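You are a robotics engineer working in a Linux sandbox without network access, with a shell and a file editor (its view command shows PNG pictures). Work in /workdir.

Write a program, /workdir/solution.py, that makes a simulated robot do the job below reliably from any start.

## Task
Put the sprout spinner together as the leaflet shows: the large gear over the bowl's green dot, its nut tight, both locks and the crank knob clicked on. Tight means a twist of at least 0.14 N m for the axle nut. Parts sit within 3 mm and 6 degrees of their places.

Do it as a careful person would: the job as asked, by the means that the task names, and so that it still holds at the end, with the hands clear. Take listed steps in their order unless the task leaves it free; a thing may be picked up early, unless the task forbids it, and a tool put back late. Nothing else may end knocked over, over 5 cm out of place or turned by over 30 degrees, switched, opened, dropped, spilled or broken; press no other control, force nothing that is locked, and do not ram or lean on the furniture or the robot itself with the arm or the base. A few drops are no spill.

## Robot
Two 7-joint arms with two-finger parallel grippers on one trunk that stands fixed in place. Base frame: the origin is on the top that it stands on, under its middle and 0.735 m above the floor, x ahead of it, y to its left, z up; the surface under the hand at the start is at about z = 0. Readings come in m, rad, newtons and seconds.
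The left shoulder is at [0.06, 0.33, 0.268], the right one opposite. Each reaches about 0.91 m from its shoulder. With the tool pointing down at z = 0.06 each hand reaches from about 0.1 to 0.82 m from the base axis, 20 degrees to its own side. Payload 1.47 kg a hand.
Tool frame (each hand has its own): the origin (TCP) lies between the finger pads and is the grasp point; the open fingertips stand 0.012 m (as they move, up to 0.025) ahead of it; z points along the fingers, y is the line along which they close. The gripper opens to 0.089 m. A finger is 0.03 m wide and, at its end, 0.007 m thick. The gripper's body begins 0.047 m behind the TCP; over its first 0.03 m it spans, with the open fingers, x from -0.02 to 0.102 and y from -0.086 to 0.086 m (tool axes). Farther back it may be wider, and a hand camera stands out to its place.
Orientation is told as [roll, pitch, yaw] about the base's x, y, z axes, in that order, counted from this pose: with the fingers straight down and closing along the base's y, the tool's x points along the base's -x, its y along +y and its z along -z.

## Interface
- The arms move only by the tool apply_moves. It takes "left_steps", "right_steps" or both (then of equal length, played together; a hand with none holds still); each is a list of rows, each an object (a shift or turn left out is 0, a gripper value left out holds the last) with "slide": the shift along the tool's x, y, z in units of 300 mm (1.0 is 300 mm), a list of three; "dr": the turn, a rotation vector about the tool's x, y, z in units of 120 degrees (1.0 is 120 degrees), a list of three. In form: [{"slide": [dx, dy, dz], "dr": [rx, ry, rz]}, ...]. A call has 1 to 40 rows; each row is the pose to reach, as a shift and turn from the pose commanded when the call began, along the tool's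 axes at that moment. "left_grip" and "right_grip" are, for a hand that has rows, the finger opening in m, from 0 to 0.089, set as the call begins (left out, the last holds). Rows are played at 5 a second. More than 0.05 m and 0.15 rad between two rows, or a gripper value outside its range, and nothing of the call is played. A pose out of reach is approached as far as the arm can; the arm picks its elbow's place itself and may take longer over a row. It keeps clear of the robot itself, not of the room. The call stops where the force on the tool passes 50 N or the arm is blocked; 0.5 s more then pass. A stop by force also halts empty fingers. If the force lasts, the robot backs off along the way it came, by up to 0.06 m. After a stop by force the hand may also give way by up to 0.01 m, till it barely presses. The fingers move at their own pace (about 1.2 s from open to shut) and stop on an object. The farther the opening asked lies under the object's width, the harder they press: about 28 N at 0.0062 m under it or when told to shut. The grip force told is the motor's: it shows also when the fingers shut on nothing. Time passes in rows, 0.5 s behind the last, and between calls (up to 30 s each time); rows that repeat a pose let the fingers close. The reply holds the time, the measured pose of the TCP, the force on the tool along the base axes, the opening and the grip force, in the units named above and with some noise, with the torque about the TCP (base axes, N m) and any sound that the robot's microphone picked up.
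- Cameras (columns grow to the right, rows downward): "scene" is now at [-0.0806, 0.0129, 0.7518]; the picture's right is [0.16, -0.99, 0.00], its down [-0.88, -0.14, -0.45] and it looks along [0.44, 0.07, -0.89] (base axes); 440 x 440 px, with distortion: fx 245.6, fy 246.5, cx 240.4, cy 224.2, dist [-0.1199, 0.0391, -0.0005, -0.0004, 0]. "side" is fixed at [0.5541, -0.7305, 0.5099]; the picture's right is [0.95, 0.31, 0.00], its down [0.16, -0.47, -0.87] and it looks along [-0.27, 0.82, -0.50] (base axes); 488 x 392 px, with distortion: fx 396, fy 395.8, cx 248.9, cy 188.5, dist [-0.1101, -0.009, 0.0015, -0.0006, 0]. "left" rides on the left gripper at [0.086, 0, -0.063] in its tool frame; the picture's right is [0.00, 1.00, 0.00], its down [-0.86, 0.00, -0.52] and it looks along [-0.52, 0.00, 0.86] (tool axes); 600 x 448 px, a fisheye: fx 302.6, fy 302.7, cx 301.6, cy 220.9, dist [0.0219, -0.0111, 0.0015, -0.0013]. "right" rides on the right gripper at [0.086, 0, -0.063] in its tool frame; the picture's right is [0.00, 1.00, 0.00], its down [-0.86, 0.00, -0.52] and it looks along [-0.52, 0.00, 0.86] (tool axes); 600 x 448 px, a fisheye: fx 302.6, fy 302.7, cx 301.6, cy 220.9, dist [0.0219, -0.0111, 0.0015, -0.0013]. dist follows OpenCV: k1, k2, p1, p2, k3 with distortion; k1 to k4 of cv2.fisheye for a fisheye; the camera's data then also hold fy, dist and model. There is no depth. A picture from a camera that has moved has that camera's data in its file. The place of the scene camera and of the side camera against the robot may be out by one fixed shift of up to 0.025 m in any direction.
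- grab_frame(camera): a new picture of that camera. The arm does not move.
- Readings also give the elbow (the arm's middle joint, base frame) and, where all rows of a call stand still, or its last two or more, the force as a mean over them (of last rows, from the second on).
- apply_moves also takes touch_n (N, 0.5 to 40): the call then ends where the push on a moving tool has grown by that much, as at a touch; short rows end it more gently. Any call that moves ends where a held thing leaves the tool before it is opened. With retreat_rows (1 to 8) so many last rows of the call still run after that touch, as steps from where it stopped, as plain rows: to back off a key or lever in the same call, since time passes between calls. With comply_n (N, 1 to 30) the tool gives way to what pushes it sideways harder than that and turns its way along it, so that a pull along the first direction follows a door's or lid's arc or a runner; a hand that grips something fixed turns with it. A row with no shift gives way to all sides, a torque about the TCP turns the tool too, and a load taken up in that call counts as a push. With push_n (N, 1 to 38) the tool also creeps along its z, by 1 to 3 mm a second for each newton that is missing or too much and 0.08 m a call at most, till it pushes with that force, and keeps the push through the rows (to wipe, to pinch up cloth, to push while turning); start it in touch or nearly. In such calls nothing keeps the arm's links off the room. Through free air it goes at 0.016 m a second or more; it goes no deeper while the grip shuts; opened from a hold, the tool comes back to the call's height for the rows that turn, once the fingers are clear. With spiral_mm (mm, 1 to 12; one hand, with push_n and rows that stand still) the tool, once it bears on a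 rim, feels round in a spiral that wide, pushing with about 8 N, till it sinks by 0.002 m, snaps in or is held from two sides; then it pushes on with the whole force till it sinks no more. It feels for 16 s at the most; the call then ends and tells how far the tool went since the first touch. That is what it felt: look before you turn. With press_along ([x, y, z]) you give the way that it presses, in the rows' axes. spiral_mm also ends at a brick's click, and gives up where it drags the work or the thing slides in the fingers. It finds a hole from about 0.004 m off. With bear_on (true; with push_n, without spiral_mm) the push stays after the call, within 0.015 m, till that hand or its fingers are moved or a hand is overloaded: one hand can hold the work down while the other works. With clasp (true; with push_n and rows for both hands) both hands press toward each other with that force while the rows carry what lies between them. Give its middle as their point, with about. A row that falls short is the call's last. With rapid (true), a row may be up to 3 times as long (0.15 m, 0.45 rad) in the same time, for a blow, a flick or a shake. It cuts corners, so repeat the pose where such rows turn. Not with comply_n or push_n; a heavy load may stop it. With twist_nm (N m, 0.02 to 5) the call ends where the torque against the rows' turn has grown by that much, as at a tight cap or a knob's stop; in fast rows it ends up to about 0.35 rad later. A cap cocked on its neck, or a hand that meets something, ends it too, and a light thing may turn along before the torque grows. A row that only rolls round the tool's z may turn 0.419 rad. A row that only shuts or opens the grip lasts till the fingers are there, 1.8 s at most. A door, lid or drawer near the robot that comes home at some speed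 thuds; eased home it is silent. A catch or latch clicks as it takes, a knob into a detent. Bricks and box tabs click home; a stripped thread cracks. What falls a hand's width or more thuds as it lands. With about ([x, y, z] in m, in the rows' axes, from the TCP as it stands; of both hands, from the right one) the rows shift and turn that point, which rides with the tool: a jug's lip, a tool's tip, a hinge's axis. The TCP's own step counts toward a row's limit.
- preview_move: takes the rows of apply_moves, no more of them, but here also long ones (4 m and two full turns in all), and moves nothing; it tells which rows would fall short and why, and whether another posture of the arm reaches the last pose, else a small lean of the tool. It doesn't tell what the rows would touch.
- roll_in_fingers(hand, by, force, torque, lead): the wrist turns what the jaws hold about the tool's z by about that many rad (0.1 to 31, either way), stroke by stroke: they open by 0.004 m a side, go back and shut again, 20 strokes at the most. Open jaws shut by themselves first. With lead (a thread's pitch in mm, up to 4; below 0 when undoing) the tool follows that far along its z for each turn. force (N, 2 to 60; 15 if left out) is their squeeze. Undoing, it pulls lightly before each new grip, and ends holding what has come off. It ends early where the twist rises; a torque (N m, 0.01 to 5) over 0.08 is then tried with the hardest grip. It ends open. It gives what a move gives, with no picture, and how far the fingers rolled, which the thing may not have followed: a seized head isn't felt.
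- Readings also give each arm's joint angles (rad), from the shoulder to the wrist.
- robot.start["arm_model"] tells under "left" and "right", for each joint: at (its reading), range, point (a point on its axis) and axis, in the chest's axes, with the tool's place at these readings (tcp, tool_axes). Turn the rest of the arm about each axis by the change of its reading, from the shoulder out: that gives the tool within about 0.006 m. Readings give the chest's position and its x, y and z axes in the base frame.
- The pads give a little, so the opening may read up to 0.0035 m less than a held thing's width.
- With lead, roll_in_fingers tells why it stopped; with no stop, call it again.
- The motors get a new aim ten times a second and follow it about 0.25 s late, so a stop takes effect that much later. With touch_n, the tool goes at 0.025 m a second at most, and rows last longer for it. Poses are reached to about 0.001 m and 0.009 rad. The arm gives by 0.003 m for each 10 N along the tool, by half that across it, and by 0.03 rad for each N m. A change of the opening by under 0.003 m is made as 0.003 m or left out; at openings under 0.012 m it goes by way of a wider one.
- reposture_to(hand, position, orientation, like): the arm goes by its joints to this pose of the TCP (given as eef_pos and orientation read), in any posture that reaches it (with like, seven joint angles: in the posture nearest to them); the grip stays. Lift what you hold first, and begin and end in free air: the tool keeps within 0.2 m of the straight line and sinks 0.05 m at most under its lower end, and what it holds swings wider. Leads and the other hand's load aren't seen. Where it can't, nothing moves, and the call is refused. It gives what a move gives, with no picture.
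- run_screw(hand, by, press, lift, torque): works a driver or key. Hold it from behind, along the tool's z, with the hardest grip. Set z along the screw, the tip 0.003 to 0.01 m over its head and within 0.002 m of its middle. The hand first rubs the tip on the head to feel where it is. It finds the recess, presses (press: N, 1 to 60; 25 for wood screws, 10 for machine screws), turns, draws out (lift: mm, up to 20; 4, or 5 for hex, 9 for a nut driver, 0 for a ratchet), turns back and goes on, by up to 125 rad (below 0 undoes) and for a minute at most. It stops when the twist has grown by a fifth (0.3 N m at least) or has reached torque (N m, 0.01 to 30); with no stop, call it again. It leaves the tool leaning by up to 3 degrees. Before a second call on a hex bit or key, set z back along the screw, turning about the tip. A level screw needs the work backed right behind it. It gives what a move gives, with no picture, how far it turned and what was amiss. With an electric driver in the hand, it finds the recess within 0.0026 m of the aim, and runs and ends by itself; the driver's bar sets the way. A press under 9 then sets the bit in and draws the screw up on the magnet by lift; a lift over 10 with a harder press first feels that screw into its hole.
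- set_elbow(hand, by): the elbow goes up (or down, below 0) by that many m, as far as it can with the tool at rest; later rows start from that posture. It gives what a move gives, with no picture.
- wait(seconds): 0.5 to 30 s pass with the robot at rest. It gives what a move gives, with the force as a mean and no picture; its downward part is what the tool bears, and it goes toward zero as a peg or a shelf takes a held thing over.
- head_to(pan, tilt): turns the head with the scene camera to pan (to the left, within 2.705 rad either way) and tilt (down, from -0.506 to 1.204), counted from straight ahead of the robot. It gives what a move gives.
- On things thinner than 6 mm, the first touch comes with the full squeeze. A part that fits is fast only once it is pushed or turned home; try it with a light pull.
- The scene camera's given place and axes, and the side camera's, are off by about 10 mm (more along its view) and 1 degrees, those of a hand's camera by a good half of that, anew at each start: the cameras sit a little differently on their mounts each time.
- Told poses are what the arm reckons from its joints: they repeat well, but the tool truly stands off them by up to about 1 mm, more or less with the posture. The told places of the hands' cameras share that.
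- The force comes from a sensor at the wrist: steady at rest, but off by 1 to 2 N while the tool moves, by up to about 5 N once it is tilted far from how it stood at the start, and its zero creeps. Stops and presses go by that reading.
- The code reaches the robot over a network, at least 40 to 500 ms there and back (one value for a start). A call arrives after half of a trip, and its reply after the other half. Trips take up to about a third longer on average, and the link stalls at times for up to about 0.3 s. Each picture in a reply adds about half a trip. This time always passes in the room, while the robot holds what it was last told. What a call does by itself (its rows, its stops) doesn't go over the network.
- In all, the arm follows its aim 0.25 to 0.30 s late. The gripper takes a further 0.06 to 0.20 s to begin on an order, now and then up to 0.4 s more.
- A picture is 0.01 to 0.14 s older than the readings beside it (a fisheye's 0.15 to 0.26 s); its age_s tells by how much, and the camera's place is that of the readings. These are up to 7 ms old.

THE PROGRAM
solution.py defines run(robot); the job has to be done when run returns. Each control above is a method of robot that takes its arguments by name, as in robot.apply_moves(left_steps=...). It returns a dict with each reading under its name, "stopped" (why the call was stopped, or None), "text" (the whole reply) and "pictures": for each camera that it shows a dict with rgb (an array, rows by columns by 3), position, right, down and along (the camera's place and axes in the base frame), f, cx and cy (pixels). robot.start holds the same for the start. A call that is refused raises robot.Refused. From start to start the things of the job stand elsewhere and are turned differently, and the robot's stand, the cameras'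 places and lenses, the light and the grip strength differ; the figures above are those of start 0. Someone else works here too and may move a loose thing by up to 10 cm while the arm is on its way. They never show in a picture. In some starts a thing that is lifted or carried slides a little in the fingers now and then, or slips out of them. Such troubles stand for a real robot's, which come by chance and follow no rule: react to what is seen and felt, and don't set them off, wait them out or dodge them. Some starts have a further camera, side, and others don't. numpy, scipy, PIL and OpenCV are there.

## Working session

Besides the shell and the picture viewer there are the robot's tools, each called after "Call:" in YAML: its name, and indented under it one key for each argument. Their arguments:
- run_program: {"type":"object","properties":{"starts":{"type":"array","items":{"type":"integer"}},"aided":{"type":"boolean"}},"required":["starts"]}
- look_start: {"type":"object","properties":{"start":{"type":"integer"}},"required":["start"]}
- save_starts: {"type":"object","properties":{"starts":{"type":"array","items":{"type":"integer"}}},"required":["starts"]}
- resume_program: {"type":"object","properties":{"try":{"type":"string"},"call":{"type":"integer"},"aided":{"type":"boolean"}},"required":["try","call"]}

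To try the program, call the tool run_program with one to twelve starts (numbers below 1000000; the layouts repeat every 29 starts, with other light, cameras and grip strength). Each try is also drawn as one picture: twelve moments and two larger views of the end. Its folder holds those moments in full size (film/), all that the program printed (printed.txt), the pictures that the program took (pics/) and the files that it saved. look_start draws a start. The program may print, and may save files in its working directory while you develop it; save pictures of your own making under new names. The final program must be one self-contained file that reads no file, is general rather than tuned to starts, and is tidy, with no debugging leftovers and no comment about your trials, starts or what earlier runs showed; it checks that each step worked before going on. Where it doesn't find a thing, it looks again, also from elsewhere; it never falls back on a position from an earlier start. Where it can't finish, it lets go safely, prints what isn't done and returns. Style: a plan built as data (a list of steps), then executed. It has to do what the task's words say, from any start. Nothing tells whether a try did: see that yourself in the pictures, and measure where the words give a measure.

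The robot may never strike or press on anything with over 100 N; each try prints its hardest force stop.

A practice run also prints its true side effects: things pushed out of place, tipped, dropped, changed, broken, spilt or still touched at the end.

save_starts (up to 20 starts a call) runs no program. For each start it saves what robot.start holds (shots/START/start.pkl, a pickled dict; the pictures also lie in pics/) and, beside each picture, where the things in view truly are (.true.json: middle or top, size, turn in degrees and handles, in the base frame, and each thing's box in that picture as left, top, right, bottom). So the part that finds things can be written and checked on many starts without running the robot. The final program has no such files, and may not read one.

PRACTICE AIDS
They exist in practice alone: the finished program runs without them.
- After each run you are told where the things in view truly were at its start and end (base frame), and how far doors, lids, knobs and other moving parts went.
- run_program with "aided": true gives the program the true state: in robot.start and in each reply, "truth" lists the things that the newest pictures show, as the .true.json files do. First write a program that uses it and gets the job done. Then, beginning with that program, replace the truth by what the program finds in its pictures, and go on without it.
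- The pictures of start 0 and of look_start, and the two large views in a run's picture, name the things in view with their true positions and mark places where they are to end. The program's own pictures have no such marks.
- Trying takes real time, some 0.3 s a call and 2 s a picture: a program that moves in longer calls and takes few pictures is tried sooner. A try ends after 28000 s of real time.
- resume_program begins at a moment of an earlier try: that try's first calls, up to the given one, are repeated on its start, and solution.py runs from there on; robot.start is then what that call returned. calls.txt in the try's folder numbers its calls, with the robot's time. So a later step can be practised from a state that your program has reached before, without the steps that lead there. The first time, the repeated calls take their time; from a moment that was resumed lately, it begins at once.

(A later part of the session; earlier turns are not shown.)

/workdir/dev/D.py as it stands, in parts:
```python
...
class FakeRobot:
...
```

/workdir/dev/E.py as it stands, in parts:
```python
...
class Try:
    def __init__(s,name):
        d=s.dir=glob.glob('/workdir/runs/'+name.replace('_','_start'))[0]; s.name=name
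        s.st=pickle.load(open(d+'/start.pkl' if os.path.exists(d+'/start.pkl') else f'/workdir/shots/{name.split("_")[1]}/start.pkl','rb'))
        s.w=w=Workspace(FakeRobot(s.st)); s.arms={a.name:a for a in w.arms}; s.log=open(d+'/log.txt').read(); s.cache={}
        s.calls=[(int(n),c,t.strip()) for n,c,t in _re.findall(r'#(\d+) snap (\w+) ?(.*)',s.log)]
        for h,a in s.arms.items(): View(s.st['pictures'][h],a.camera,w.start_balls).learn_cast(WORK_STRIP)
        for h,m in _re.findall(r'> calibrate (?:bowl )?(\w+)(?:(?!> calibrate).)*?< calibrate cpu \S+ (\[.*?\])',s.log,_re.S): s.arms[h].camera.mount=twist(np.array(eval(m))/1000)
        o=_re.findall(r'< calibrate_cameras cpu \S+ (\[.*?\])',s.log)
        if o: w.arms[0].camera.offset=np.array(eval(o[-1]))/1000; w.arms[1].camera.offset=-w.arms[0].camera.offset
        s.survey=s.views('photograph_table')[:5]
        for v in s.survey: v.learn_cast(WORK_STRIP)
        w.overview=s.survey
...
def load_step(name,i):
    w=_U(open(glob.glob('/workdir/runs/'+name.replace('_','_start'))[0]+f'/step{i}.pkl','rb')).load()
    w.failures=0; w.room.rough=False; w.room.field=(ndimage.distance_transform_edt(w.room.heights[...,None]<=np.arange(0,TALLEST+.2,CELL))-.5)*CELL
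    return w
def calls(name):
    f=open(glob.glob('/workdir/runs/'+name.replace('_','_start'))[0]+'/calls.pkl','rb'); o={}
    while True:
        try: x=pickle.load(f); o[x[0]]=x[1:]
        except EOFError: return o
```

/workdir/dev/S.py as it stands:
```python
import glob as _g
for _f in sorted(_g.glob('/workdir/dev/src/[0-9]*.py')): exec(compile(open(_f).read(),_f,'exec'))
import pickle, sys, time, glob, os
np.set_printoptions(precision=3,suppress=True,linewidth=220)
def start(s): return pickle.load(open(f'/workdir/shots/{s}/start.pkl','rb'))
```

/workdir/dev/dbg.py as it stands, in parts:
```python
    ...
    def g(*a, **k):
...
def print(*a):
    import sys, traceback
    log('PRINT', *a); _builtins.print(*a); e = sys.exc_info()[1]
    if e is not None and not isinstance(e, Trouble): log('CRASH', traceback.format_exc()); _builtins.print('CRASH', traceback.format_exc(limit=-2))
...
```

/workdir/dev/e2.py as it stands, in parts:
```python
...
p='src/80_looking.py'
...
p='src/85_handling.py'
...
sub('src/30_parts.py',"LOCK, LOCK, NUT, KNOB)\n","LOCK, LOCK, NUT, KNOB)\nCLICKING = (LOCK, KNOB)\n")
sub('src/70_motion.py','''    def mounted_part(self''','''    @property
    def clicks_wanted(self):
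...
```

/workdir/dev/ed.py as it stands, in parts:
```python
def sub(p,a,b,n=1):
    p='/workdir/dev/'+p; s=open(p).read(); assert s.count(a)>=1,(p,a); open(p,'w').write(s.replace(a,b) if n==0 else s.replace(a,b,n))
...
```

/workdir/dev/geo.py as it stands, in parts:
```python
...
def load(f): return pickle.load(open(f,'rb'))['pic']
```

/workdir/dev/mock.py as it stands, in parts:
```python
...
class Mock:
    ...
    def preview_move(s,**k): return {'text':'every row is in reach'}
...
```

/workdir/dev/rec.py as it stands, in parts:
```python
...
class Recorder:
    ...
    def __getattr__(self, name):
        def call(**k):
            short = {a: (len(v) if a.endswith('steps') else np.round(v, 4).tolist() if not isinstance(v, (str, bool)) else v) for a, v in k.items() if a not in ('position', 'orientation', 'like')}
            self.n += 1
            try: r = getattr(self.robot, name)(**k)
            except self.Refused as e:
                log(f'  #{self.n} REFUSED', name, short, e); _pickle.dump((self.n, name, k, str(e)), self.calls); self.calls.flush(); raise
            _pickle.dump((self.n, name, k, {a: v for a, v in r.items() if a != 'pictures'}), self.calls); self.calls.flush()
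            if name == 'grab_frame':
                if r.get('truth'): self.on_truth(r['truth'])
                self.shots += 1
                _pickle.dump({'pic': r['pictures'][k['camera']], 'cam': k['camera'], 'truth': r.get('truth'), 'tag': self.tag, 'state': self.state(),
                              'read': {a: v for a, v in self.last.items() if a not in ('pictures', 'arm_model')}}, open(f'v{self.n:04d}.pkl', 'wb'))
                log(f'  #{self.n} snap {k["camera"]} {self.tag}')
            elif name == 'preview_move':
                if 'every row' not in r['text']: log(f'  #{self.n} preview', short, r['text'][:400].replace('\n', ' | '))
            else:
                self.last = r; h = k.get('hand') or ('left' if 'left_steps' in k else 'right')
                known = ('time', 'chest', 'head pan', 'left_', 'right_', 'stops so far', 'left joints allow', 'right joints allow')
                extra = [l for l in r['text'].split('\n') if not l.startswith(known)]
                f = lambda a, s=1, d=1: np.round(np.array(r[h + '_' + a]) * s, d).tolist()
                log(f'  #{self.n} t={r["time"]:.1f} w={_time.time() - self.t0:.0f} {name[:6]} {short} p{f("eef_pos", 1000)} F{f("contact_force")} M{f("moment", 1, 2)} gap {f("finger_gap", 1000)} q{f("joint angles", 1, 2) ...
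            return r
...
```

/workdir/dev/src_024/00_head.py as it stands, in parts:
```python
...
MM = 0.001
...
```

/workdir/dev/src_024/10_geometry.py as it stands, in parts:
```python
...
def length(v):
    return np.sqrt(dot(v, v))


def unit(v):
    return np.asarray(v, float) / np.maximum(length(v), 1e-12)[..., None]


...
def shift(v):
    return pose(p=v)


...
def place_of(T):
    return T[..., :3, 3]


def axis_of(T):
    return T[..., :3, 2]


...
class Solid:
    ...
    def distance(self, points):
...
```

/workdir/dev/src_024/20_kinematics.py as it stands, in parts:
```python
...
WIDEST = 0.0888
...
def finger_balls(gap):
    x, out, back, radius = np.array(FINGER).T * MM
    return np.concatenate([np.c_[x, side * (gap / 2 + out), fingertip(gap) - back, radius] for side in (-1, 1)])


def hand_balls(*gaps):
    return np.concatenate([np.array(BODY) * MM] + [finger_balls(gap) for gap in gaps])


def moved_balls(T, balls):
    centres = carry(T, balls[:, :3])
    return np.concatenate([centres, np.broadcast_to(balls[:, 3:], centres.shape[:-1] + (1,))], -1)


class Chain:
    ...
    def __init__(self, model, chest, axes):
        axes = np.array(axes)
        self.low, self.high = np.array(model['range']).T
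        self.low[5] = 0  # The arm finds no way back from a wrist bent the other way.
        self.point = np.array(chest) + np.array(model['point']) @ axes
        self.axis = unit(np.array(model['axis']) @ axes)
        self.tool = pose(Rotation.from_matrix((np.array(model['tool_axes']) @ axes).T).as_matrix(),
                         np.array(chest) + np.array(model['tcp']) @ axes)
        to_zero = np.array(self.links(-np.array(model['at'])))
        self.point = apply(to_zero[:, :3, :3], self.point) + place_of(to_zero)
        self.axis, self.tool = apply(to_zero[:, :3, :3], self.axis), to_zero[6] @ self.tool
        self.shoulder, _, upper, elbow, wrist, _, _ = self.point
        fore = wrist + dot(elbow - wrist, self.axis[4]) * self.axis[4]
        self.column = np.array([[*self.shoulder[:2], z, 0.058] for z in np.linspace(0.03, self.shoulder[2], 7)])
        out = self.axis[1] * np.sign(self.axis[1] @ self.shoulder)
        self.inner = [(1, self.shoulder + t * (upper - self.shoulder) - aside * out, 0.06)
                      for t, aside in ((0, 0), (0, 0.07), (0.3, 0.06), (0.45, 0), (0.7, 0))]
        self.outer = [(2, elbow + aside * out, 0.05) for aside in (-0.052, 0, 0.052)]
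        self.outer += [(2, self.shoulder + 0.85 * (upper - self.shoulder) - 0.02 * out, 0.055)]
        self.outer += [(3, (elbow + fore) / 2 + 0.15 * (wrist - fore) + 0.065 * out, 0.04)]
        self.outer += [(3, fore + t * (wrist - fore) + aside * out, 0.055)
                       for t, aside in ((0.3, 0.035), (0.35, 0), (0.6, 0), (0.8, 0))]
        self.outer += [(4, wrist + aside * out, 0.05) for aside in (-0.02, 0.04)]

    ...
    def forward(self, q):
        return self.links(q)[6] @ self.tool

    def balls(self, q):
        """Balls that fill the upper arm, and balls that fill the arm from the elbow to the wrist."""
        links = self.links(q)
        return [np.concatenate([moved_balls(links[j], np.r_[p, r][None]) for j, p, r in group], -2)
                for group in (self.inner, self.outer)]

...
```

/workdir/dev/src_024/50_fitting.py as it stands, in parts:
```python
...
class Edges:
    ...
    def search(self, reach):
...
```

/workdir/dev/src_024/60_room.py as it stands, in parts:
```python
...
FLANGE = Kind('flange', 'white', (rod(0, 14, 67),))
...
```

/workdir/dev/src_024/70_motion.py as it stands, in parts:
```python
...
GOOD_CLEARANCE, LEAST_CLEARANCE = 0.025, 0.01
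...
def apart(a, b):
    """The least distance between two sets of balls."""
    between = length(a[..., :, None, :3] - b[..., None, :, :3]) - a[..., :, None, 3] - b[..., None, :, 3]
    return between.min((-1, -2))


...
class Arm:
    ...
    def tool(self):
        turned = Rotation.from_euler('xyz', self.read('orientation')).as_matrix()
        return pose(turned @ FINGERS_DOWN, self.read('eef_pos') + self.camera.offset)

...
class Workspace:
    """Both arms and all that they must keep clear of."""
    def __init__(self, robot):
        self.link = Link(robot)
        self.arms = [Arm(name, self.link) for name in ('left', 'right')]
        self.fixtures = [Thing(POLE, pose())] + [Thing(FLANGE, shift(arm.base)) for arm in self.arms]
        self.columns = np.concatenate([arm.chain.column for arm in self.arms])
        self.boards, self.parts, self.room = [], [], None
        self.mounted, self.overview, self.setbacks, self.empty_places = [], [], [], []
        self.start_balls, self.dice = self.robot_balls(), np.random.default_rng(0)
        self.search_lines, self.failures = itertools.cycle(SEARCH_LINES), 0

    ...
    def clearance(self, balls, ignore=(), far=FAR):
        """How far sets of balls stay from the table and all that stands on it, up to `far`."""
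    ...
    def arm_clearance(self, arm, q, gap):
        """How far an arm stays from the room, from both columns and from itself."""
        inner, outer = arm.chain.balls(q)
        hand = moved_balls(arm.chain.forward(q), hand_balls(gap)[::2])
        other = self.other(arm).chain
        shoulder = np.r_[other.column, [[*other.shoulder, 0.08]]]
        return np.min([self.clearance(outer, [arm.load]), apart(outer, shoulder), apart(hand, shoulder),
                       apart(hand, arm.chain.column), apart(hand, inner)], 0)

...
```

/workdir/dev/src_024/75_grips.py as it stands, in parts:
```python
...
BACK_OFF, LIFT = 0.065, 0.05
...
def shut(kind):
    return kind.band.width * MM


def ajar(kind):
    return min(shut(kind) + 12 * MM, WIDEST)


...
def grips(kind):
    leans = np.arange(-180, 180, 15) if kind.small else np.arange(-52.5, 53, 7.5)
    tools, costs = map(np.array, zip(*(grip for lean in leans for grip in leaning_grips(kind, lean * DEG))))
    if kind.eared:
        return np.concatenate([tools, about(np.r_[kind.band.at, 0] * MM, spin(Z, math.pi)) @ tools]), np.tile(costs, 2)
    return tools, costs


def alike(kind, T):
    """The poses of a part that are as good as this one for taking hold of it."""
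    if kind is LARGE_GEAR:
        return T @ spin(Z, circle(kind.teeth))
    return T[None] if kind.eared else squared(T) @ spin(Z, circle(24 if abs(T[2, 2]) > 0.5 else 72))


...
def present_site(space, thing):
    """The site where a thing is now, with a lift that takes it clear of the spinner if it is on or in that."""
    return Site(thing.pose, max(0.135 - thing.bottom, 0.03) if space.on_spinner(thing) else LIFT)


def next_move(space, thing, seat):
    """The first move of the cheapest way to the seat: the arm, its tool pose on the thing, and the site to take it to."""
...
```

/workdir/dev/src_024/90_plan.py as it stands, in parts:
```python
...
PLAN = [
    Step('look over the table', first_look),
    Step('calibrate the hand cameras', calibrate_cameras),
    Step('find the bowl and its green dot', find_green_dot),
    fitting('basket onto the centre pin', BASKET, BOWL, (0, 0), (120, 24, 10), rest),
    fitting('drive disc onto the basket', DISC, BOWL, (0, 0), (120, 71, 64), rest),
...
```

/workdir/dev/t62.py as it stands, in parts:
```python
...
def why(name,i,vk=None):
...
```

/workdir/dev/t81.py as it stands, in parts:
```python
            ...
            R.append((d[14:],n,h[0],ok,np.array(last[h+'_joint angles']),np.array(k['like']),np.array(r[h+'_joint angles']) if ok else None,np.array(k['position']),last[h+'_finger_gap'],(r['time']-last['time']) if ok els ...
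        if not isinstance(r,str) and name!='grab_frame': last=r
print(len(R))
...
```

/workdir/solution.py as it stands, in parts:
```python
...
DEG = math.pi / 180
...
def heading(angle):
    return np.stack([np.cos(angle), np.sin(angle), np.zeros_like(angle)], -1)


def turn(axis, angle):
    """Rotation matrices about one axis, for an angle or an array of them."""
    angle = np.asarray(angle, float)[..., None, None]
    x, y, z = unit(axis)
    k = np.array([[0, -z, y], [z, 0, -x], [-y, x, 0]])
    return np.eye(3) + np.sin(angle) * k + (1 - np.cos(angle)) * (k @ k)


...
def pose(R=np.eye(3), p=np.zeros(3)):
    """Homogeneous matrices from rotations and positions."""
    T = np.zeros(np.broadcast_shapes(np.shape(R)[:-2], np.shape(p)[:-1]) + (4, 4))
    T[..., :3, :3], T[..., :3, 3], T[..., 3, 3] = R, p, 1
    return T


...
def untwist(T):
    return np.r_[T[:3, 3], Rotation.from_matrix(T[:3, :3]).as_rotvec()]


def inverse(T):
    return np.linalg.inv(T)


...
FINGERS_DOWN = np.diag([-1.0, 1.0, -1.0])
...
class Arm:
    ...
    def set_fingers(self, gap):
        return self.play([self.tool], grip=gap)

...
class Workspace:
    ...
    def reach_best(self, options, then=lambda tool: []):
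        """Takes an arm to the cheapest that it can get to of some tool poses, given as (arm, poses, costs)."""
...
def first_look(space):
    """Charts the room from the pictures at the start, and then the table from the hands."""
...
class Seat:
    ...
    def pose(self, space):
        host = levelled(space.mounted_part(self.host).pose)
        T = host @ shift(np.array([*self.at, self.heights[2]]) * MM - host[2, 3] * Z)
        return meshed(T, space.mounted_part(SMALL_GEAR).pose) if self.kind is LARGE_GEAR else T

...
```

```bash
cd /workdir; cat > dev/t82.py <<'EOF'
from E import *
np.set_printoptions(precision=3,suppress=True,linewidth=200)
rows=[]
for d in sorted(glob.glob('/workdir/runs/02[2-4]_*')):
    nm=d[14:].replace('start','')
    try: C=calls(nm)
    except Exception: continue
    st=pickle.load(open(d+'/start.pkl' if os.path.exists(d+'/start.pkl') else f'/workdir/shots/{nm.split("_")[1]}/start.pkl','rb')); w=Workspace(FakeRobot(st))
    for n,(name,k,r) in C.items():
        if isinstance(r,str) or name=='grab_frame': continue
        w.link.reading=r; h=k.get('hand') or ('left' if 'left_steps' in k else 'right'); a=w.arms[h=='right']
        if min(length((a.tool[:3,3]-b.base)[:2]) for b in w.arms)>0.2: continue
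        bad="would meet" in r['text']
        B=moved_balls(a.tool,hand_balls(a.gap))
        fl=min((FLANGE.distance(B[:,:3]-b.base)-B[:,3]).min() for b in w.arms)
        Bo=moved_balls(a.tool,hand_balls(WIDEST))
        flo=min((FLANGE.distance(Bo[:,:3]-b.base)-Bo[:,3]).min() for b in w.arms)
        rad=min(length((a.tool[:3,3]-b.base)[:2]) for b in w.arms)
        rows.append((bad,nm,n,h[0],fl,flo,apart(B,w.columns),apart(Bo,w.columns),rad,a.tool[2,3],a.gap,np.degrees(np.arccos(-a.tool[2,2])),apart(B,a.chain.balls(a.q)[0])))
f=lambda x:f'{x[1]} #{x[2]} {x[3]} flange {x[4]*1e3:.0f} open {x[5]*1e3:.0f} col {x[6]*1e3:.0f} open {x[7]*1e3:.0f} rad {x[8]*1e3:.0f} z {x[9]*1e3:.0f} gap {x[10]*1e3:.0f} lean {x[11]:.0f} inner {x[12]*1e3:.0f}'
print('bad'); last=None
for x in rows:
    if x[0] and (x[1],round(x[8],3))!=last: print(f(x)); last=(x[1],round(x[8],3))
for key,t in ((4,'flange'),(6,'col'),(8,'rad')):
    print('good by',t); seen=set()
    for x in sorted([x for x in rows if not x[0]],key=lambda x:x[key]):
        if (x[1],x[2]//12) not in seen and len(seen)<9: print(f(x)); seen.add((x[1],x[2]//12))
EOF
cd dev; python t82.py
```

```text
bad
024_6 #396 r flange 29 open 28 col 25 open 6 rad 115 z 53 gap 31 lean 36 inner 63
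024_6 #397 r flange 30 open 28 col 25 open 6 rad 116 z 53 gap 31 lean 36 inner 63
024_6 #398 r flange 29 open 28 col 25 open 6 rad 115 z 53 gap 31 lean 36 inner 63
024_6 #420 l flange 31 open 25 col 26 open 12 rad 117 z 55 gap 31 lean 51 inner 404
024_6 #444 r flange 20 open 27 col 17 open -1 rad 111 z 48 gap 31 lean 49 inner 65
024_6 #477 r flange 29 open 29 col 25 open 6 rad 115 z 54 gap 31 lean 36 inner 89
024_6 #498 r flange 17 open 32 col 21 open 3 rad 113 z 38 gap 31 lean 25 inner 82
good by flange
023_18 #195 r flange 19 open 8 col 24 open 3 rad 114 z 33 gap 30 lean 45 inner 383
024_18 #198 r flange 19 open 10 col 24 open 5 rad 115 z 33 gap 30 lean 45 inner 390
023_18 #217 l flange 20 open 34 col 29 open 40 rad 113 z 32 gap 18 lean 30 inner 98
024_6 #501 r flange 20 open 32 col 27 open 4 rad 113 z 38 gap 18 lean 25 inner 82
023_18 #214 l flange 20 open 34 col 30 open 40 rad 113 z 32 gap 30 lean 30 inner 98
024_6 #449 r flange 27 open 27 col 26 open -1 rad 111 z 48 gap 12 lean 49 inner 65
023_23 #288 r flange 28 open 31 col 37 open 40 rad 119 z 32 gap 74 lean 27 inner 95
024_23 #443 r flange 28 open 33 col 37 open 41 rad 116 z 31 gap 74 lean 28 inner 97
024_23 #425 r flange 29 open 33 col 38 open 41 rad 120 z 32 gap 74 lean 27 inner 97
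good by col
024_27 #396 l flange 72 open 83 col 18 open 18 rad 141 z 84 gap 19 lean 30 inner 350
024_27 #395 l flange 46 open 54 col 18 open 18 rad 141 z 34 gap 19 lean 30 inner 347
024_6 #435 r flange 77 open 77 col 19 open 19 rad 129 z 106 gap 89 lean 47 inner 34
022_3 #349 l flange 64 open 64 col 23 open 23 rad 141 z 82 gap 89 lean 16 inner 361
024_6 #451 r flange 73 open 73 col 23 open 23 rad 134 z 90 gap 89 lean 49 inner 68
023_18 #195 r flange 19 open 8 col 24 open 3 rad 114 z 33 gap 30 lean 45 inner 383
024_18 #200 r flange 20 open 10 col 24 open 5 rad 115 z 34 gap 30 lean 45 inner 390
023_6 #512 l flange 58 open 59 col 24 open 24 rad 135 z 70 gap 88 lean 31 inner 417
024_23 #518 r flange 138 open 144 col 24 open 24 rad 185 z 138 gap 36 lean 1 inner 27
good by rad
024_6 #448 r flange 32 open 27 col 31 open -1 rad 111 z 48 gap 0 lean 49 inner 65
023_18 #218 l flange 56 open 72 col 28 open 40 rad 112 z 82 gap 18 lean 30 inner 68
024_6 #501 r flange 20 open 32 col 27 open 4 rad 113 z 38 gap 18 lean 25 inner 82
023_18 #214 l flange 20 open 34 col 30 open 40 rad 113 z 32 gap 30 lean 30 inner 98
023_18 #195 r flange 19 open 8 col 24 open 3 rad 114 z 33 gap 30 lean 45 inner 383
024_18 #202 r flange 51 open 52 col 24 open 6 rad 115 z 84 gap 18 lean 45 inner 383
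024_23 #440 r flange 32 open 32 col 40 open 40 rad 115 z 31 gap 89 lean 28 inner 96
024_6 #481 r flange 40 open 29 col 39 open 6 rad 115 z 54 gap 0 lean 36 inner 90
024_6 #401 r flange 36 open 28 col 29 open 6 rad 116 z 53 gap 12 lean 36 inner 64
```

```bash
cd /workdir; ls shots | tr '\n' ' '; cat dev/build.py; cat > dev/x30.py <<'EOF'
def run(robot):
    import pickle
    space = Workspace(robot); out = []
    first_look(space)
    right = space.arms[1]
    for arm in space.arms[::-1]:
        for az in (-25, 10) if arm is space.arms[0] else (-50, -10, 40):
            radial = heading(np.array(az * DEG)).ravel()
            for closing in (0, 45, 90):
                for lean in ((45,) if arm is space.arms[0] else (25, 45)):
                    R0 = turn(np.cross(Z, radial), lean * DEG)
                    opts = np.array([pose(R0 @ turn(Z, (az + 90 + closing + k) * DEG) @ FINGERS_DOWN, right.base + 0.19 * radial + 0.15 * Z) for k in (0, 180)])
                    costs = 3 * (opts[:, :3, 0] @ radial > 0.3)
                    try: space.reach_best([(arm, opts, costs)])
                    except Blocked: print('blocked', arm.name, az, closing, lean); continue
                    for gap in (0.0, 0.031, WIDEST):
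                        arm.set_fingers(gap)
                        for z in (0.03, 0.06):
                            poses = [pose(arm.tool[:3, :3], right.base + r * radial + z * Z) for r in np.arange(0.156, 0.077, -0.002)]
                            ways = [untwist(inverse(arm.tool) @ T).round(6) for T in poses]
                            rows = [{'slide': (w[:3] / 0.3).tolist(), 'dr': [0, 0, 0]} for w in ways]
                            text = robot.preview_move(**{arm.name + '_steps': rows})['text']
                            out.append((arm.name, az, closing, lean, gap, z, poses, text, arm.q))
    pickle.dump(out, open('probe.pkl', 'wb'))
    print(out[0][7]); print(out[-1][7])
EOF
python dev/build.py dev/x30.py; tail -3 solution.py
```

```text
0 1 10 11 12 13 14 15 16 17 18 19 2 20 21 22 23 24 25 26 27 28 3 4 5 6 7 8 9 import sys,glob,os
def source(extra=()):
    files=sorted(glob.glob('/workdir/dev/src/[0-9]*.py'))
    return '\n\n'.join(open(f).read() for f in files+list(extra))
if __name__=='__main__':
    s=source(sys.argv[1:]); open('/workdir/solution.py','w').write(s); compile(s,'solution.py','exec'); print(len(s.split('\n')),'lines')
2319 lines
                            out.append((arm.name, az, closing, lean, gap, z, poses, text, arm.q))
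    pickle.dump(out, open('probe.pkl', 'wb'))
    print(out[0][7]); print(out[-1][7])
```

Call:
run_program:
  starts: [35]
  aided: true

```text
start 35: the program ran to its end; ended at 166 s after 164 calls; force stops 0; side effects: none; picture: runs/025_start35/film.png
truly, at the start (base frame, m): spinner bowl middle [0.34, -0.023, 0.052], turned -123.0 degrees; spinner basket middle [0.188, 0.22, 0.04], turned 176.0 degrees; drive disc middle [0.453, 0.335, 0.033], turned 92.0 degrees; spinner lid middle [0.438, -0.354, 0.024], turned 168.0 degrees; small gear middle [0.225, 0.458, 0.01], turned 98.0 degrees; large gear middle [0.24, -0.23, 0.021], turned -93.0 degrees; lid lock middle [0.179, 0.122, 0.01], turned -176.0 degrees; lid lock middle [0.155, -0.21, 0.009], turned -93.0 degrees; axle nut middle [0.321, -0.508, 0.013], turned 27.0 degrees; black crank knob middle [0.151, -0.388, 0.013], turned 136.0 degrees; spinner parts board middle [0.33, 0.294, 0.005], turned -89.0 degrees; sprout spinner leaflet middle [0.624, -0.007, 0.133], turned -91.0 degrees; spinner parts board middle [0.32, -0.32, 0.005], turned -93.0 degrees
truly, at the end (base frame, m): spinner bowl middle [0.34, -0.023, 0.052], turned -123.0 degrees; spinner basket middle [0.188, 0.22, 0.04], turned 176.0 degrees; drive disc middle [0.453, 0.335, 0.033], turned 92.0 degrees; spinner lid middle [0.438, -0.354, 0.024], turned 168.0 degrees; small gear middle [0.225, 0.458, 0.01], turned 98.0 degrees; large gear middle [0.24, -0.23, 0.021], turned -93.0 degrees; lid lock middle [0.179, 0.122, 0.01], turned -176.0 degrees; lid lock middle [0.155, -0.21, 0.009], turned -93.0 degrees; axle nut middle [0.321, -0.508, 0.013], turned 27.0 degrees; black crank knob middle [0.151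, -0.388, 0.013], turned 136.0 degrees; spinner parts board middle [0.32, -0.32, 0.005], turned -93.0 degrees; napkin middle [0.282, -0.594, 0.022], its own corners [[0.389, -0.596, 0.006], [0.291, -0.558, 0.001], [0.171, -0.568, 0.001], [0.261, -0.652, 0.001]], 16% lying open
blocked right -50 0 25
blocked right -50 0 45
blocked right -50 45 25
blocked right -50 45 45
blocked right -50 90 25
blocked right -50 90 45
blocked left -25 0 45
blocked left -25 45 45
blocked left -25 90 45
right hand would fall short: row 23, 24, 25, 26, 27, 28, 29, 30, 31, 32, 33, 34, 35, 36, 37, 38, 39, 40 (row 23: the arm would meet the robot's body; short by 0.004 m and 0.0 rad; no clear posture reaches the last pose from here)
left hand would fall short: row 36, 37, 38, 39, 40 (row 36: the arm would meet the other arm; short by 0.004 m and 0.0 rad; no clear posture reaches the last pose from here)
```

```bash
cd /workdir; cat > dev/t83.py <<'EOF'
from E import *
P=pickle.load(open('/workdir/runs/025_start35/probe.pkl','rb')); w=Workspace(FakeRobot(pickle.load(open('/workdir/shots/6/start.pkl','rb')))); base=w.arms[1].base
print(base)
line={}
for h,az,cl,lean,gap,z,poses,text,q in P:
    m=re.search(r'\(row (\d+): (.*?); short by ([\d.]+)',text)
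    if not m: line.setdefault((h,az,cl,lean),[]).append('free'); continue
    k=int(m[1])-1; r=.156-.002*k+float(m[3]); T=pose(poses[0][:3,:3],base+unit((poses[0][:3,3]-base)*[1,1,0])*r+z*Z)
    B=moved_balls(T,finger_balls(gap)); why='B' if 'body' in m[2] else 'O' if 'other' in m[2] else m[2][:12]
    rad=length((B[:,:3]-base)[:,:2])-B[:,3]; i=rad.argmin()
    line.setdefault((h,az,cl,lean),[]).append(f'{why}{r*1e3:.0f}/{rad[i]*1e3:.0f}@{B[i,2]*1e3:.0f}')
for k,v in line.items(): print(k,*v)
EOF
cd dev; python t83.py
```

```text
[ 0.06 -0.33  0.  ]
('right', -10, 0, 25) B116/98@88 B105/87@118 B121/89@95 B119/87@125 B140/87@118 B140/87@148
('right', -10, 0, 45) B101/80@18 B106/85@48 B118/86@28 B118/86@58 B129/85@57 B129/85@87
('right', -10, 45, 25) B102/78@14 B107/83@44 B111/77@19 B118/84@49 B125/81@39 B125/81@69
('right', -10, 45, 45) B103/75@24 B112/84@54 B119/83@31 B120/84@61 B120/82@54 B120/82@84
('right', -10, 90, 25) B99/75@14 B108/84@44 B98/76@14 B107/84@44 B89/83@25 B89/83@55
('right', -10, 90, 45) B103/75@23 B113/85@53 B102/76@23 B112/85@53 B89/83@32 B89/83@62
('right', 40, 0, 25) B111/93@88 B99/82@118 B117/85@95 B114/82@125 B135/82@118 B135/82@148
('right', 40, 0, 45) B96/75@18 B102/81@48 B113/81@28 B114/82@58 B125/81@58 B125/81@88
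('right', 40, 45, 25) B100/76@14 B102/78@44 B108/74@19 B115/81@49 B127/83@39 B127/83@69
('right', 40, 45, 45) B98/70@24 B105/77@54 B115/79@31 B116/80@61 B121/83@54 B121/83@84
('right', 40, 90, 25) B95/71@14 B104/80@44 B95/73@14 B105/82@44 B86/81@25 B90/84@55
('right', 40, 90, 45) B99/71@23 B109/81@53 B99/73@23 B109/82@53 B90/84@32 B91/85@62
('left', 10, 0, 45) B99/78@18 B105/84@48 B118/86@28 B117/85@58 B129/85@58 B129/85@88
('left', 10, 45, 45) B102/74@24 B112/84@54 B119/83@31 B121/85@61 B124/86@54 B123/85@84
('left', 10, 90, 45) B101/73@23 B113/85@53 B100/74@23 B111/84@53 B95/88@32 O90/84@62
```

```bash
cd /workdir; cat dev/t62.py; cat > dev/t84.py <<'EOF'
from E import *
from scipy.optimize import minimize
P=pickle.load(open('/workdir/runs/025_start35/probe.pkl','rb')); base=np.array([.06,-.33,0])
S=[]
for h,az,cl,lean,gap,z,poses,text,q in P:
    m=re.search(r'\(row (\d+): (.*?); short by ([\d.]+)',text)
    if not m or 'body' not in m[2] or (cl==0 and lean==25): continue
    k=int(m[1])-1; r=.156-.002*k+float(m[3]); T=pose(poses[0][:3,:3],unit((poses[0][:3,3]-base)*[1,1,0])*r+z*Z); S.append((az,gap,T))
w=Workspace(FakeRobot(pickle.load(open('/workdir/shots/6/start.pkl','rb')))); C=calls('024_6')
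for n in (396,420,444,477,498):
    w.link.reading=C[n][2]; a=w.arms[n!=420]; S.append((-35,a.gap,shift(-base)@a.tool))
C=calls('024_18'); w.link.reading=C[198][2]; a=w.arms[1]; S.append((-99,a.gap,shift(-w.arms[0].base)@a.tool))
C=calls('023_18'); w.link.reading=C[214][2]; a=w.arms[0]; S.append((-99,a.gap,shift(-w.arms[0].base)@a.tool))
C=calls('024_23'); w.link.reading=C[440][2]; a=w.arms[1]; S.append((-99,a.gap,shift(-base)@a.tool))
def res(p):
    o=[]
    for az,gap,T in S:
        B=moved_balls(T,finger_balls(gap)); o.append((length(B[:,:3]-np.clip(B[:,2:3],p[1]*MM,.3)*Z)-B[:,3]).min()*1e3-p[0])
    return np.array(o)
good=np.array([s[0]==-99 for s in S])
r=minimize(lambda p:(res(p)[~good]**2).sum(),[85,50],method='Nelder-Mead'); print(r.x); R=res(r.x)
for az in (-10,10,40,-35,-99): print(az,np.round([x for x,s in zip(R,S) if s[0]==az]).astype(int).tolist())
EOF
cd dev; python t84.py
```

```text
from E import *
def why(name,i,vk=None):
    w=load_step(name,i); r=Try(name); seat=PLAN[i].arguments[0]
    k=int(_re.search(rf'=== STEP {i} .*?#(\d+) snap[^#]*?< locate cpu',r.log,_re.S)[1]) if 0 else None
    seg=r.log[r.log.index(f'=== STEP {i} '):]; seg=seg[:seg.index('< next_move')]
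    m=_re.findall(r'< locate cpu \S+ .*? mid(\[.*?\]) tilt (\S+) yaw (\S+)',seg)[-1]
    ks=[int(a) for a in _re.findall(r'#(\d+) snap',seg)]; v=r.view(ks[-1]); st=v.state
    for t,(kn,T) in zip(w.parts,st['parts']): t.pose=T
    th=next_part(w,seat.kind,np.array(eval(m[0]))/1000); th.pose=best_nearby(w,th,[r.view(k) for k in ks[-2:]]).pose
    w.link.reading=pickle.load(open(f'{r.dir}/v{v.k:04d}.pkl','rb'))['read']
    here=present_site(w,th).table(w,th)[0]; there=seat.site(w).table(w,th)[0]
    print(name,seat.kind.name,th.middle.round(3),round(tilt_of(th.pose)/DEG),'here',np.isfinite(here).sum(1),'there',np.isfinite(there).sum(1),'of',here.shape[1],'room at thing',w.room.distance(th.middle[None]+[[0,0,0],[0,0,.05],[0,0,.1],[0,0,.2]]).round(3),'spots',np.round(free_spots(w,th),3).tolist())
    im=show_room(w.room,3)
    for t in w.parts:
        c=cell_of(t.middle); cv2.circle(im,(int((239-c[1])*3),int((139-c[0])*3)),int(t.kind.radius*300),(0,0,255) if t is th else (255,255,255),1)
    cv2.putText(im,name,(5,20),0,.6,(0,0,0),2)
    return w,th,im[60:,120:600]
import re; _re=re; __all__=[k for k in dir() if not k.startswith("__")]
if __name__=='__main__':
    ims=[why(n,i)[2] for n,i in (('023_5',11),('023_6',11),('023_18',8),('023_27',4))]
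    ims+=[show_room(load_step(n,i).room,3)[60:,120:600] for n,i in (('023_22',10),('023_9',10))]
    mont(ims,3)
[83.407 54.228]
-10 [4, 2, 6, 2, 2, 2, 3, 0, 1, 1, 0, -2, -2, 1, 3, 1, -1, -1, 2, 1, 2, 2, 5, 0, -2, 2, -2, 2, 2, -1]
10 [3, 1, 6, 1, 2, 2, -3, 1, 3, 2, 3, 2, -4, 2, -3, 1, 8]
40 [0, -2, 1, -2, -2, -2, 1, -5, -2, -2, 1, 0, -7, -6, -1, -3, 0, 0, -2, -3, 0, 0, 3, 1, -6, -2, -4, -1, 3, 1]
-35 [0, -1, -9, -1, -3]
-99 [3, 11, 20]
```

```bash
cd /workdir/dev; cat ed.py; cat > e1.py <<'EOF'
from ed import *
sub('src/20_kinematics.py',"""        out = self.axis[1] * np.sign""","""        self.keep_out = np.array([[*self.shoulder[:2], z, 0.085] for z in np.linspace(0.054, self.shoulder[2], 7)])
        out = self.axis[1] * np.sign""")
sub('src/70_motion.py','''        """How far an arm stays from the room, from both columns and from itself."""
        inner, outer = arm.chain.balls(q)
        hand = moved_balls(arm.chain.forward(q), hand_balls(gap)[::2])
''','''        """How far an arm stays from the room, from both columns and from itself.

        The robot itself keeps its fingers out of a wider zone round the columns, whose edge counts as the least clearance.
        """
        (inner, outer), tool = arm.chain.balls(q), arm.chain.forward(q)
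        hand, fingers = moved_balls(tool, hand_balls(gap)[::2]), moved_balls(tool, finger_balls(gap))
''')
sub('src/70_motion.py',"""apart(hand, arm.chain.column), apart(hand, inner)], 0)""","""apart(hand, arm.chain.column), apart(hand, inner), apart(fingers, self.keep_out) + LEAST_CLEARANCE], 0)""")
sub('src/70_motion.py',"""        self.boards, self.parts, self.room = [], [], None
""","""        self.keep_out = np.concatenate([arm.chain.keep_out for arm in self.arms])
        self.boards, self.parts, self.room = [], [], None
""")
sub('E.py',"w.failures=0; w.room.rough=False;","w.failures=0; w.room.rough=False; w.keep_out=np.array([[*a.base[:2],z,.085] for a in w.arms for z in np.linspace(.054,.268,7)]); [setattr(a,'refused',[]) for a in w.arms];")
EOF
python e1.py; cat > t85.py <<'EOF'
from t62 import *
for name,i in (('024_6',11),('024_18',6),('024_18',7),('024_9',10),('024_27',11),('024_14',11),('024_23',9),('024_5',9),('024_9',8)):
    w,th,im=why(name,i); seat=PLAN[i].arguments[0]
    for w.failures in (0,1,3):
        try:
            arm,tool,site=next_move(w,th,seat.site(w)); g=inverse(th.pose)@tool; j=np.argmin([length((grips(th.kind)[0][:,2,2]-g[2,2])[k:k+1])+abs(grips(th.kind)[0][k,2,3]-g[2,3])*100 for k in range(len(grips(th.kind)[0]))])
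            print('  ',w.failures,arm.name,'lean',round(math.degrees(math.acos(g[2,2]*-1))),'hold cost',grips(th.kind)[1][j].round(2),'tcp',place_of(tool).round(3),'keepout',round(1e3*apart(moved_balls(tool,finger_balls(ajar(th.kind))),w.keep_out),1),'relay' if site.lift==LIFT else 'seat')
        except Trouble as e: print('  ',w.failures,e)
EOF
python t85.py 2>&1 | cut -c1-200
```

```text
def sub(p,a,b,n=1):
    p='/workdir/dev/'+p; s=open(p).read(); assert s.count(a)>=1,(p,a); open(p,'w').write(s.replace(a,b) if n==0 else s.replace(a,b,n))
def cut(p,a,b,new):
    p='/workdir/dev/'+p; s=open(p).read(); i=s.index(a); j=s.index(b,i+1) if b else len(s); open(p,'w').write(s[:i]+new+s[j:])
024_6 knob [ 0.15  -0.388  0.013] 100 here [0 0] there [24 22] of 157 room at thing [0.174 0.175 0.181 0.198] spots [[0.42, -0.42, 0.01], [0.18, 0.12, 0.0]]
   0 no grip on the knob leads to its seat
   1 no grip on the knob leads to its seat
   3 no grip on the knob leads to its seat
024_18 lock [ 0.431 -0.223  0.01 ] 0 here [25 29] there [39 77] of 218 room at thing [0.104 0.104 0.104 0.104] spots [[0.44, -0.31, 0.01], [0.24, 0.1, 0.01]]
   0 left lean 0 hold cost 0.56 tcp [ 0.431 -0.223  0.028] keepout 246.4 seat
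   1 left lean 0 hold cost 0.56 tcp [ 0.431 -0.223  0.028] keepout 246.4 seat
   3 left lean 0 hold cost 0.56 tcp [ 0.431 -0.223  0.028] keepout 246.4 seat
024_18 lock [0.135 0.249 0.01 ] 0 here [0 0] there [75 55] of 218 room at thing [0.326 0.326 0.326 0.326] spots [[0.2, 0.09, 0.01], [0.24, 0.1, 0.01]]
   0 no grip on the lock leads to its seat
   1 no grip on the lock leads to its seat
   3 right lean 45 hold cost 1.02 tcp [0.143 0.25  0.033] keepout 1.4 seat
024_9 nut [ 0.163 -0.496  0.013] 0 here [ 0 55] there [1 1] of 245 room at thing [0.275 0.275 0.275 0.275] spots [[0.34, -0.59, 0.01], [0.25, 0.0, 0.01]]
   0 right lean 30 hold cost 0.64 tcp [ 0.159 -0.505  0.034] keepout 83.9 relay
   1 right lean 30 hold cost 0.64 tcp [ 0.159 -0.505  0.034] keepout 83.9 relay
   3 right lean 30 hold cost 0.64 tcp [ 0.159 -0.505  0.034] keepout 83.9 relay
024_27 knob [ 0.171 -0.272  0.009] 90 here [1 0] there [21 36] of 157 room at thing [0.355 0.355 0.355 0.355] spots [[0.43, -0.37, 0.01], [0.23, 0.1, 0.01]]
   0 left lean 60 hold cost 2.44 tcp [ 0.182 -0.26   0.034] keepout 32.7 relay
   1 left lean 45 hold cost 3.07 tcp [ 0.187 -0.258  0.034] keepout 32.6 seat
   3 left lean 45 hold cost 3.07 tcp [ 0.187 -0.258  0.034] keepout 32.6 seat
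024_14 knob [ 0.133 -0.5    0.009] 90 here [ 0 35] there [31 38] of 157 room at thing [0.263 0.263 0.263 0.266] spots [[0.33, -0.59, 0.01], [0.23, 0.01, 0.01]]
   0 right lean 45 hold cost 1.49 tcp [ 0.113 -0.5    0.032] keepout 28.1 seat
   1 right lean 45 hold cost 1.49 tcp [ 0.113 -0.5    0.032] keepout 28.1 seat
   3 right lean 45 hold cost 1.49 tcp [ 0.113 -0.5    0.032] keepout 28.1 seat
024_23 large gear [ 0.168 -0.393  0.014] 13 here [0 4] there [22 20] of 45 room at thing [0.353 0.353 0.353 0.358] spots [[0.4, -0.5, 0.01], [0.25, 0.03, 0.01]]
   0 right lean 38 hold cost 3.47 tcp [ 0.163 -0.392  0.031] keepout 28.9 relay
   1 right lean 38 hold cost 3.47 tcp [ 0.163 -0.392  0.031] keepout 28.9 relay
   3 right lean 38 hold cost 3.47 tcp [ 0.163 -0.392  0.031] keepout 28.9 relay
024_5 large gear [ 0.161 -0.433  0.012] 9 here [0 8] there [21 19] of 45 room at thing [0.333 0.334 0.336 0.336] spots [[0.37, -0.55, 0.01], [0.25, 0.04, 0.01]]
   0 right lean 38 hold cost 3.47 tcp [ 0.158 -0.433  0.029] keepout 14.6 seat
   1 right lean 30 hold cost 4.39 tcp [ 0.155 -0.431  0.029] keepout 29.9 seat
   3 right lean 30 hold cost 3.01 tcp [ 0.156 -0.431  0.028] keepout 30.8 seat
024_9 small gear [0.157 0.028 0.009] 0 here [18 32] there [12 11] of 59 room at thing [0.377 0.378 0.384 0.395] spots [[0.22, 0.02, 0.01], [0.25, 0.0, 0.01]]
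   0 left lean 15 hold cost 1.11 tcp [0.169 0.027 0.032] keepout 187.3 seat
   1 left lean 15 hold cost 1.11 tcp [0.169 0.027 0.032] keepout 187.3 seat
   3 left lean 15 hold cost 1.11 tcp [0.169 0.027 0.032] keepout 187.3 seat
```

```bash
cd /workdir/dev; cat > t86.py <<'EOF'
from t62 import *
import S
for name,i in (('024_6',11),('024_18',7)):
    w,th,im=why(name,i); kind=th.kind
    print('axis',axis_of(th.pose).round(2),'foot',place_of(th.pose).round(3))
    G,HC=grips(kind); ko=w.keep_out; w.keep_out=ko*[1,1,1,0]
    tools=(alike(kind,th.pose)[:,None]@G).reshape(-1,4,4); hc=np.tile(HC,len(tools)//len(G))
    for w.failures in (0,3):
        c=present_site(w,th).costs(w,th,w.arms,tools)
        for a in (0,1):
            ok=np.flatnonzero(np.isfinite(c[a]))
            k12=apart(moved_balls(tools[ok],finger_balls(shut(kind)+.012)),ko)*1e3 if len(ok) else np.zeros(0)
            for j in np.argsort(-k12)[:4]:
                T=tools[ok[j]]; g=inverse(th.pose)@T
                print(w.failures,'LR'[a],len(ok),'lean',round(math.degrees(math.atan2(-G[ok[j]%len(G)][0,2],-G[ok[j]%len(G)][2,2]))),'tilt',round(math.degrees(math.acos(-T[2,2]))),'hold',hc[ok[j]].round(1),'cost',c[a,ok[j]].round(1),'keepout 12/6/0/lifted',k12[j].round(1),*[round(1e3*apart(moved_balls(M@T,finger_balls(shut(kind)+gp)),ko),1) for gp,M in ((.006,pose()),(0,pose()),(0,shift(.05*Z)))])
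EOF
python t86.py 2>&1 | cut -c1-200
```

```text
024_6 knob [ 0.15  -0.388  0.013] 100 here [0 0] there [24 22] of 157 room at thing [0.174 0.175 0.181 0.198] spots [[0.42, -0.42, 0.01], [0.18, 0.12, 0.0]]
axis [-0.88 -0.45 -0.17] foot [ 0.17  -0.378  0.016]
0 L 7 lean 150 tilt 51 hold 2.4 cost 3.9 keepout 12/6/0/lifted -5.4 -2.6 0.2 -2.6
0 L 7 lean 150 tilt 51 hold 1.3 cost 4.2 keepout 12/6/0/lifted -5.7 -2.9 -0.1 -3.3
0 L 7 lean 150 tilt 50 hold 1.0 cost 4.0 keepout 12/6/0/lifted -6.2 -3.7 -1.1 -4.5
0 L 7 lean 150 tilt 50 hold 2.4 cost 3.2 keepout 12/6/0/lifted -6.5 -3.9 -1.1 -4.2
0 R 12 lean -135 tilt 36 hold 3.1 cost 5.2 keepout 12/6/0/lifted -6.6 -4.5 -2.3 -2.8
0 R 12 lean 135 tilt 36 hold 3.1 cost 3.9 keepout 12/6/0/lifted -6.6 -4.5 -2.3 -2.8
0 R 12 lean -135 tilt 36 hold 3.1 cost 4.8 keepout 12/6/0/lifted -9.6 -7.7 -5.6 -6.5
0 R 12 lean 135 tilt 36 hold 3.1 cost 3.9 keepout 12/6/0/lifted -9.6 -7.7 -5.6 -6.5
3 L 18 lean 150 tilt 51 hold 2.4 cost 4.7 keepout 12/6/0/lifted -4.0 -1.2 1.7 -0.8
3 L 18 lean 150 tilt 51 hold 2.4 cost 3.4 keepout 12/6/0/lifted -5.4 -2.6 0.2 -2.6
3 L 18 lean 150 tilt 51 hold 1.0 cost 4.5 keepout 12/6/0/lifted -5.4 -2.6 0.2 -3.2
3 L 18 lean 150 tilt 51 hold 1.3 cost 3.7 keepout 12/6/0/lifted -5.7 -2.9 -0.1 -3.3
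3 R 19 lean -135 tilt 38 hold 3.1 cost 5.2 keepout 12/6/0/lifted -3.0 -0.8 1.5 -0.2
3 R 19 lean 135 tilt 38 hold 3.1 cost 4.0 keepout 12/6/0/lifted -3.0 -0.8 1.5 -0.2
3 R 19 lean 150 tilt 51 hold 2.4 cost 4.0 keepout 12/6/0/lifted -4.0 -1.2 1.7 -0.8
3 R 19 lean -135 tilt 36 hold 3.1 cost 4.6 keepout 12/6/0/lifted -6.6 -4.5 -2.3 -2.8
024_18 lock [0.135 0.249 0.01 ] 0 here [0 0] there [75 55] of 218 room at thing [0.326 0.326 0.326 0.326] spots [[0.2, 0.09, 0.01], [0.24, 0.1, 0.01]]
axis [-0. -0.  1.] foot [0.135 0.249 0.   ]
0 L 1 lean -30 tilt 30 hold 1.1 cost 4.6 keepout 12/6/0/lifted 0.8 2.8 4.9 -0.3
0 R 2 lean 45 tilt 45 hold 1.0 cost 2.6 keepout 12/6/0/lifted 1.4 4.0 6.6 3.3
0 R 2 lean 45 tilt 45 hold 1.0 cost 3.3 keepout 12/6/0/lifted 0.4 2.4 4.4 1.0
3 L 2 lean -30 tilt 30 hold 0.9 cost 5.0 keepout 12/6/0/lifted 1.7 3.6 5.7 -0.8
3 L 2 lean -30 tilt 30 hold 1.1 cost 4.2 keepout 12/6/0/lifted 0.8 2.8 4.9 -0.3
3 R 7 lean 45 tilt 45 hold 0.9 cost 3.5 keepout 12/6/0/lifted 2.4 5.0 7.6 3.9
3 R 7 lean 30 tilt 30 hold 0.9 cost 4.5 keepout 12/6/0/lifted 1.7 3.6 5.7 -0.8
3 R 7 lean -30 tilt 30 hold 0.9 cost 4.6 keepout 12/6/0/lifted 1.7 3.6 5.7 -0.8
3 R 7 lean 45 tilt 45 hold 1.0 cost 2.3 keepout 12/6/0/lifted 1.4 4.0 6.6 3.3
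```

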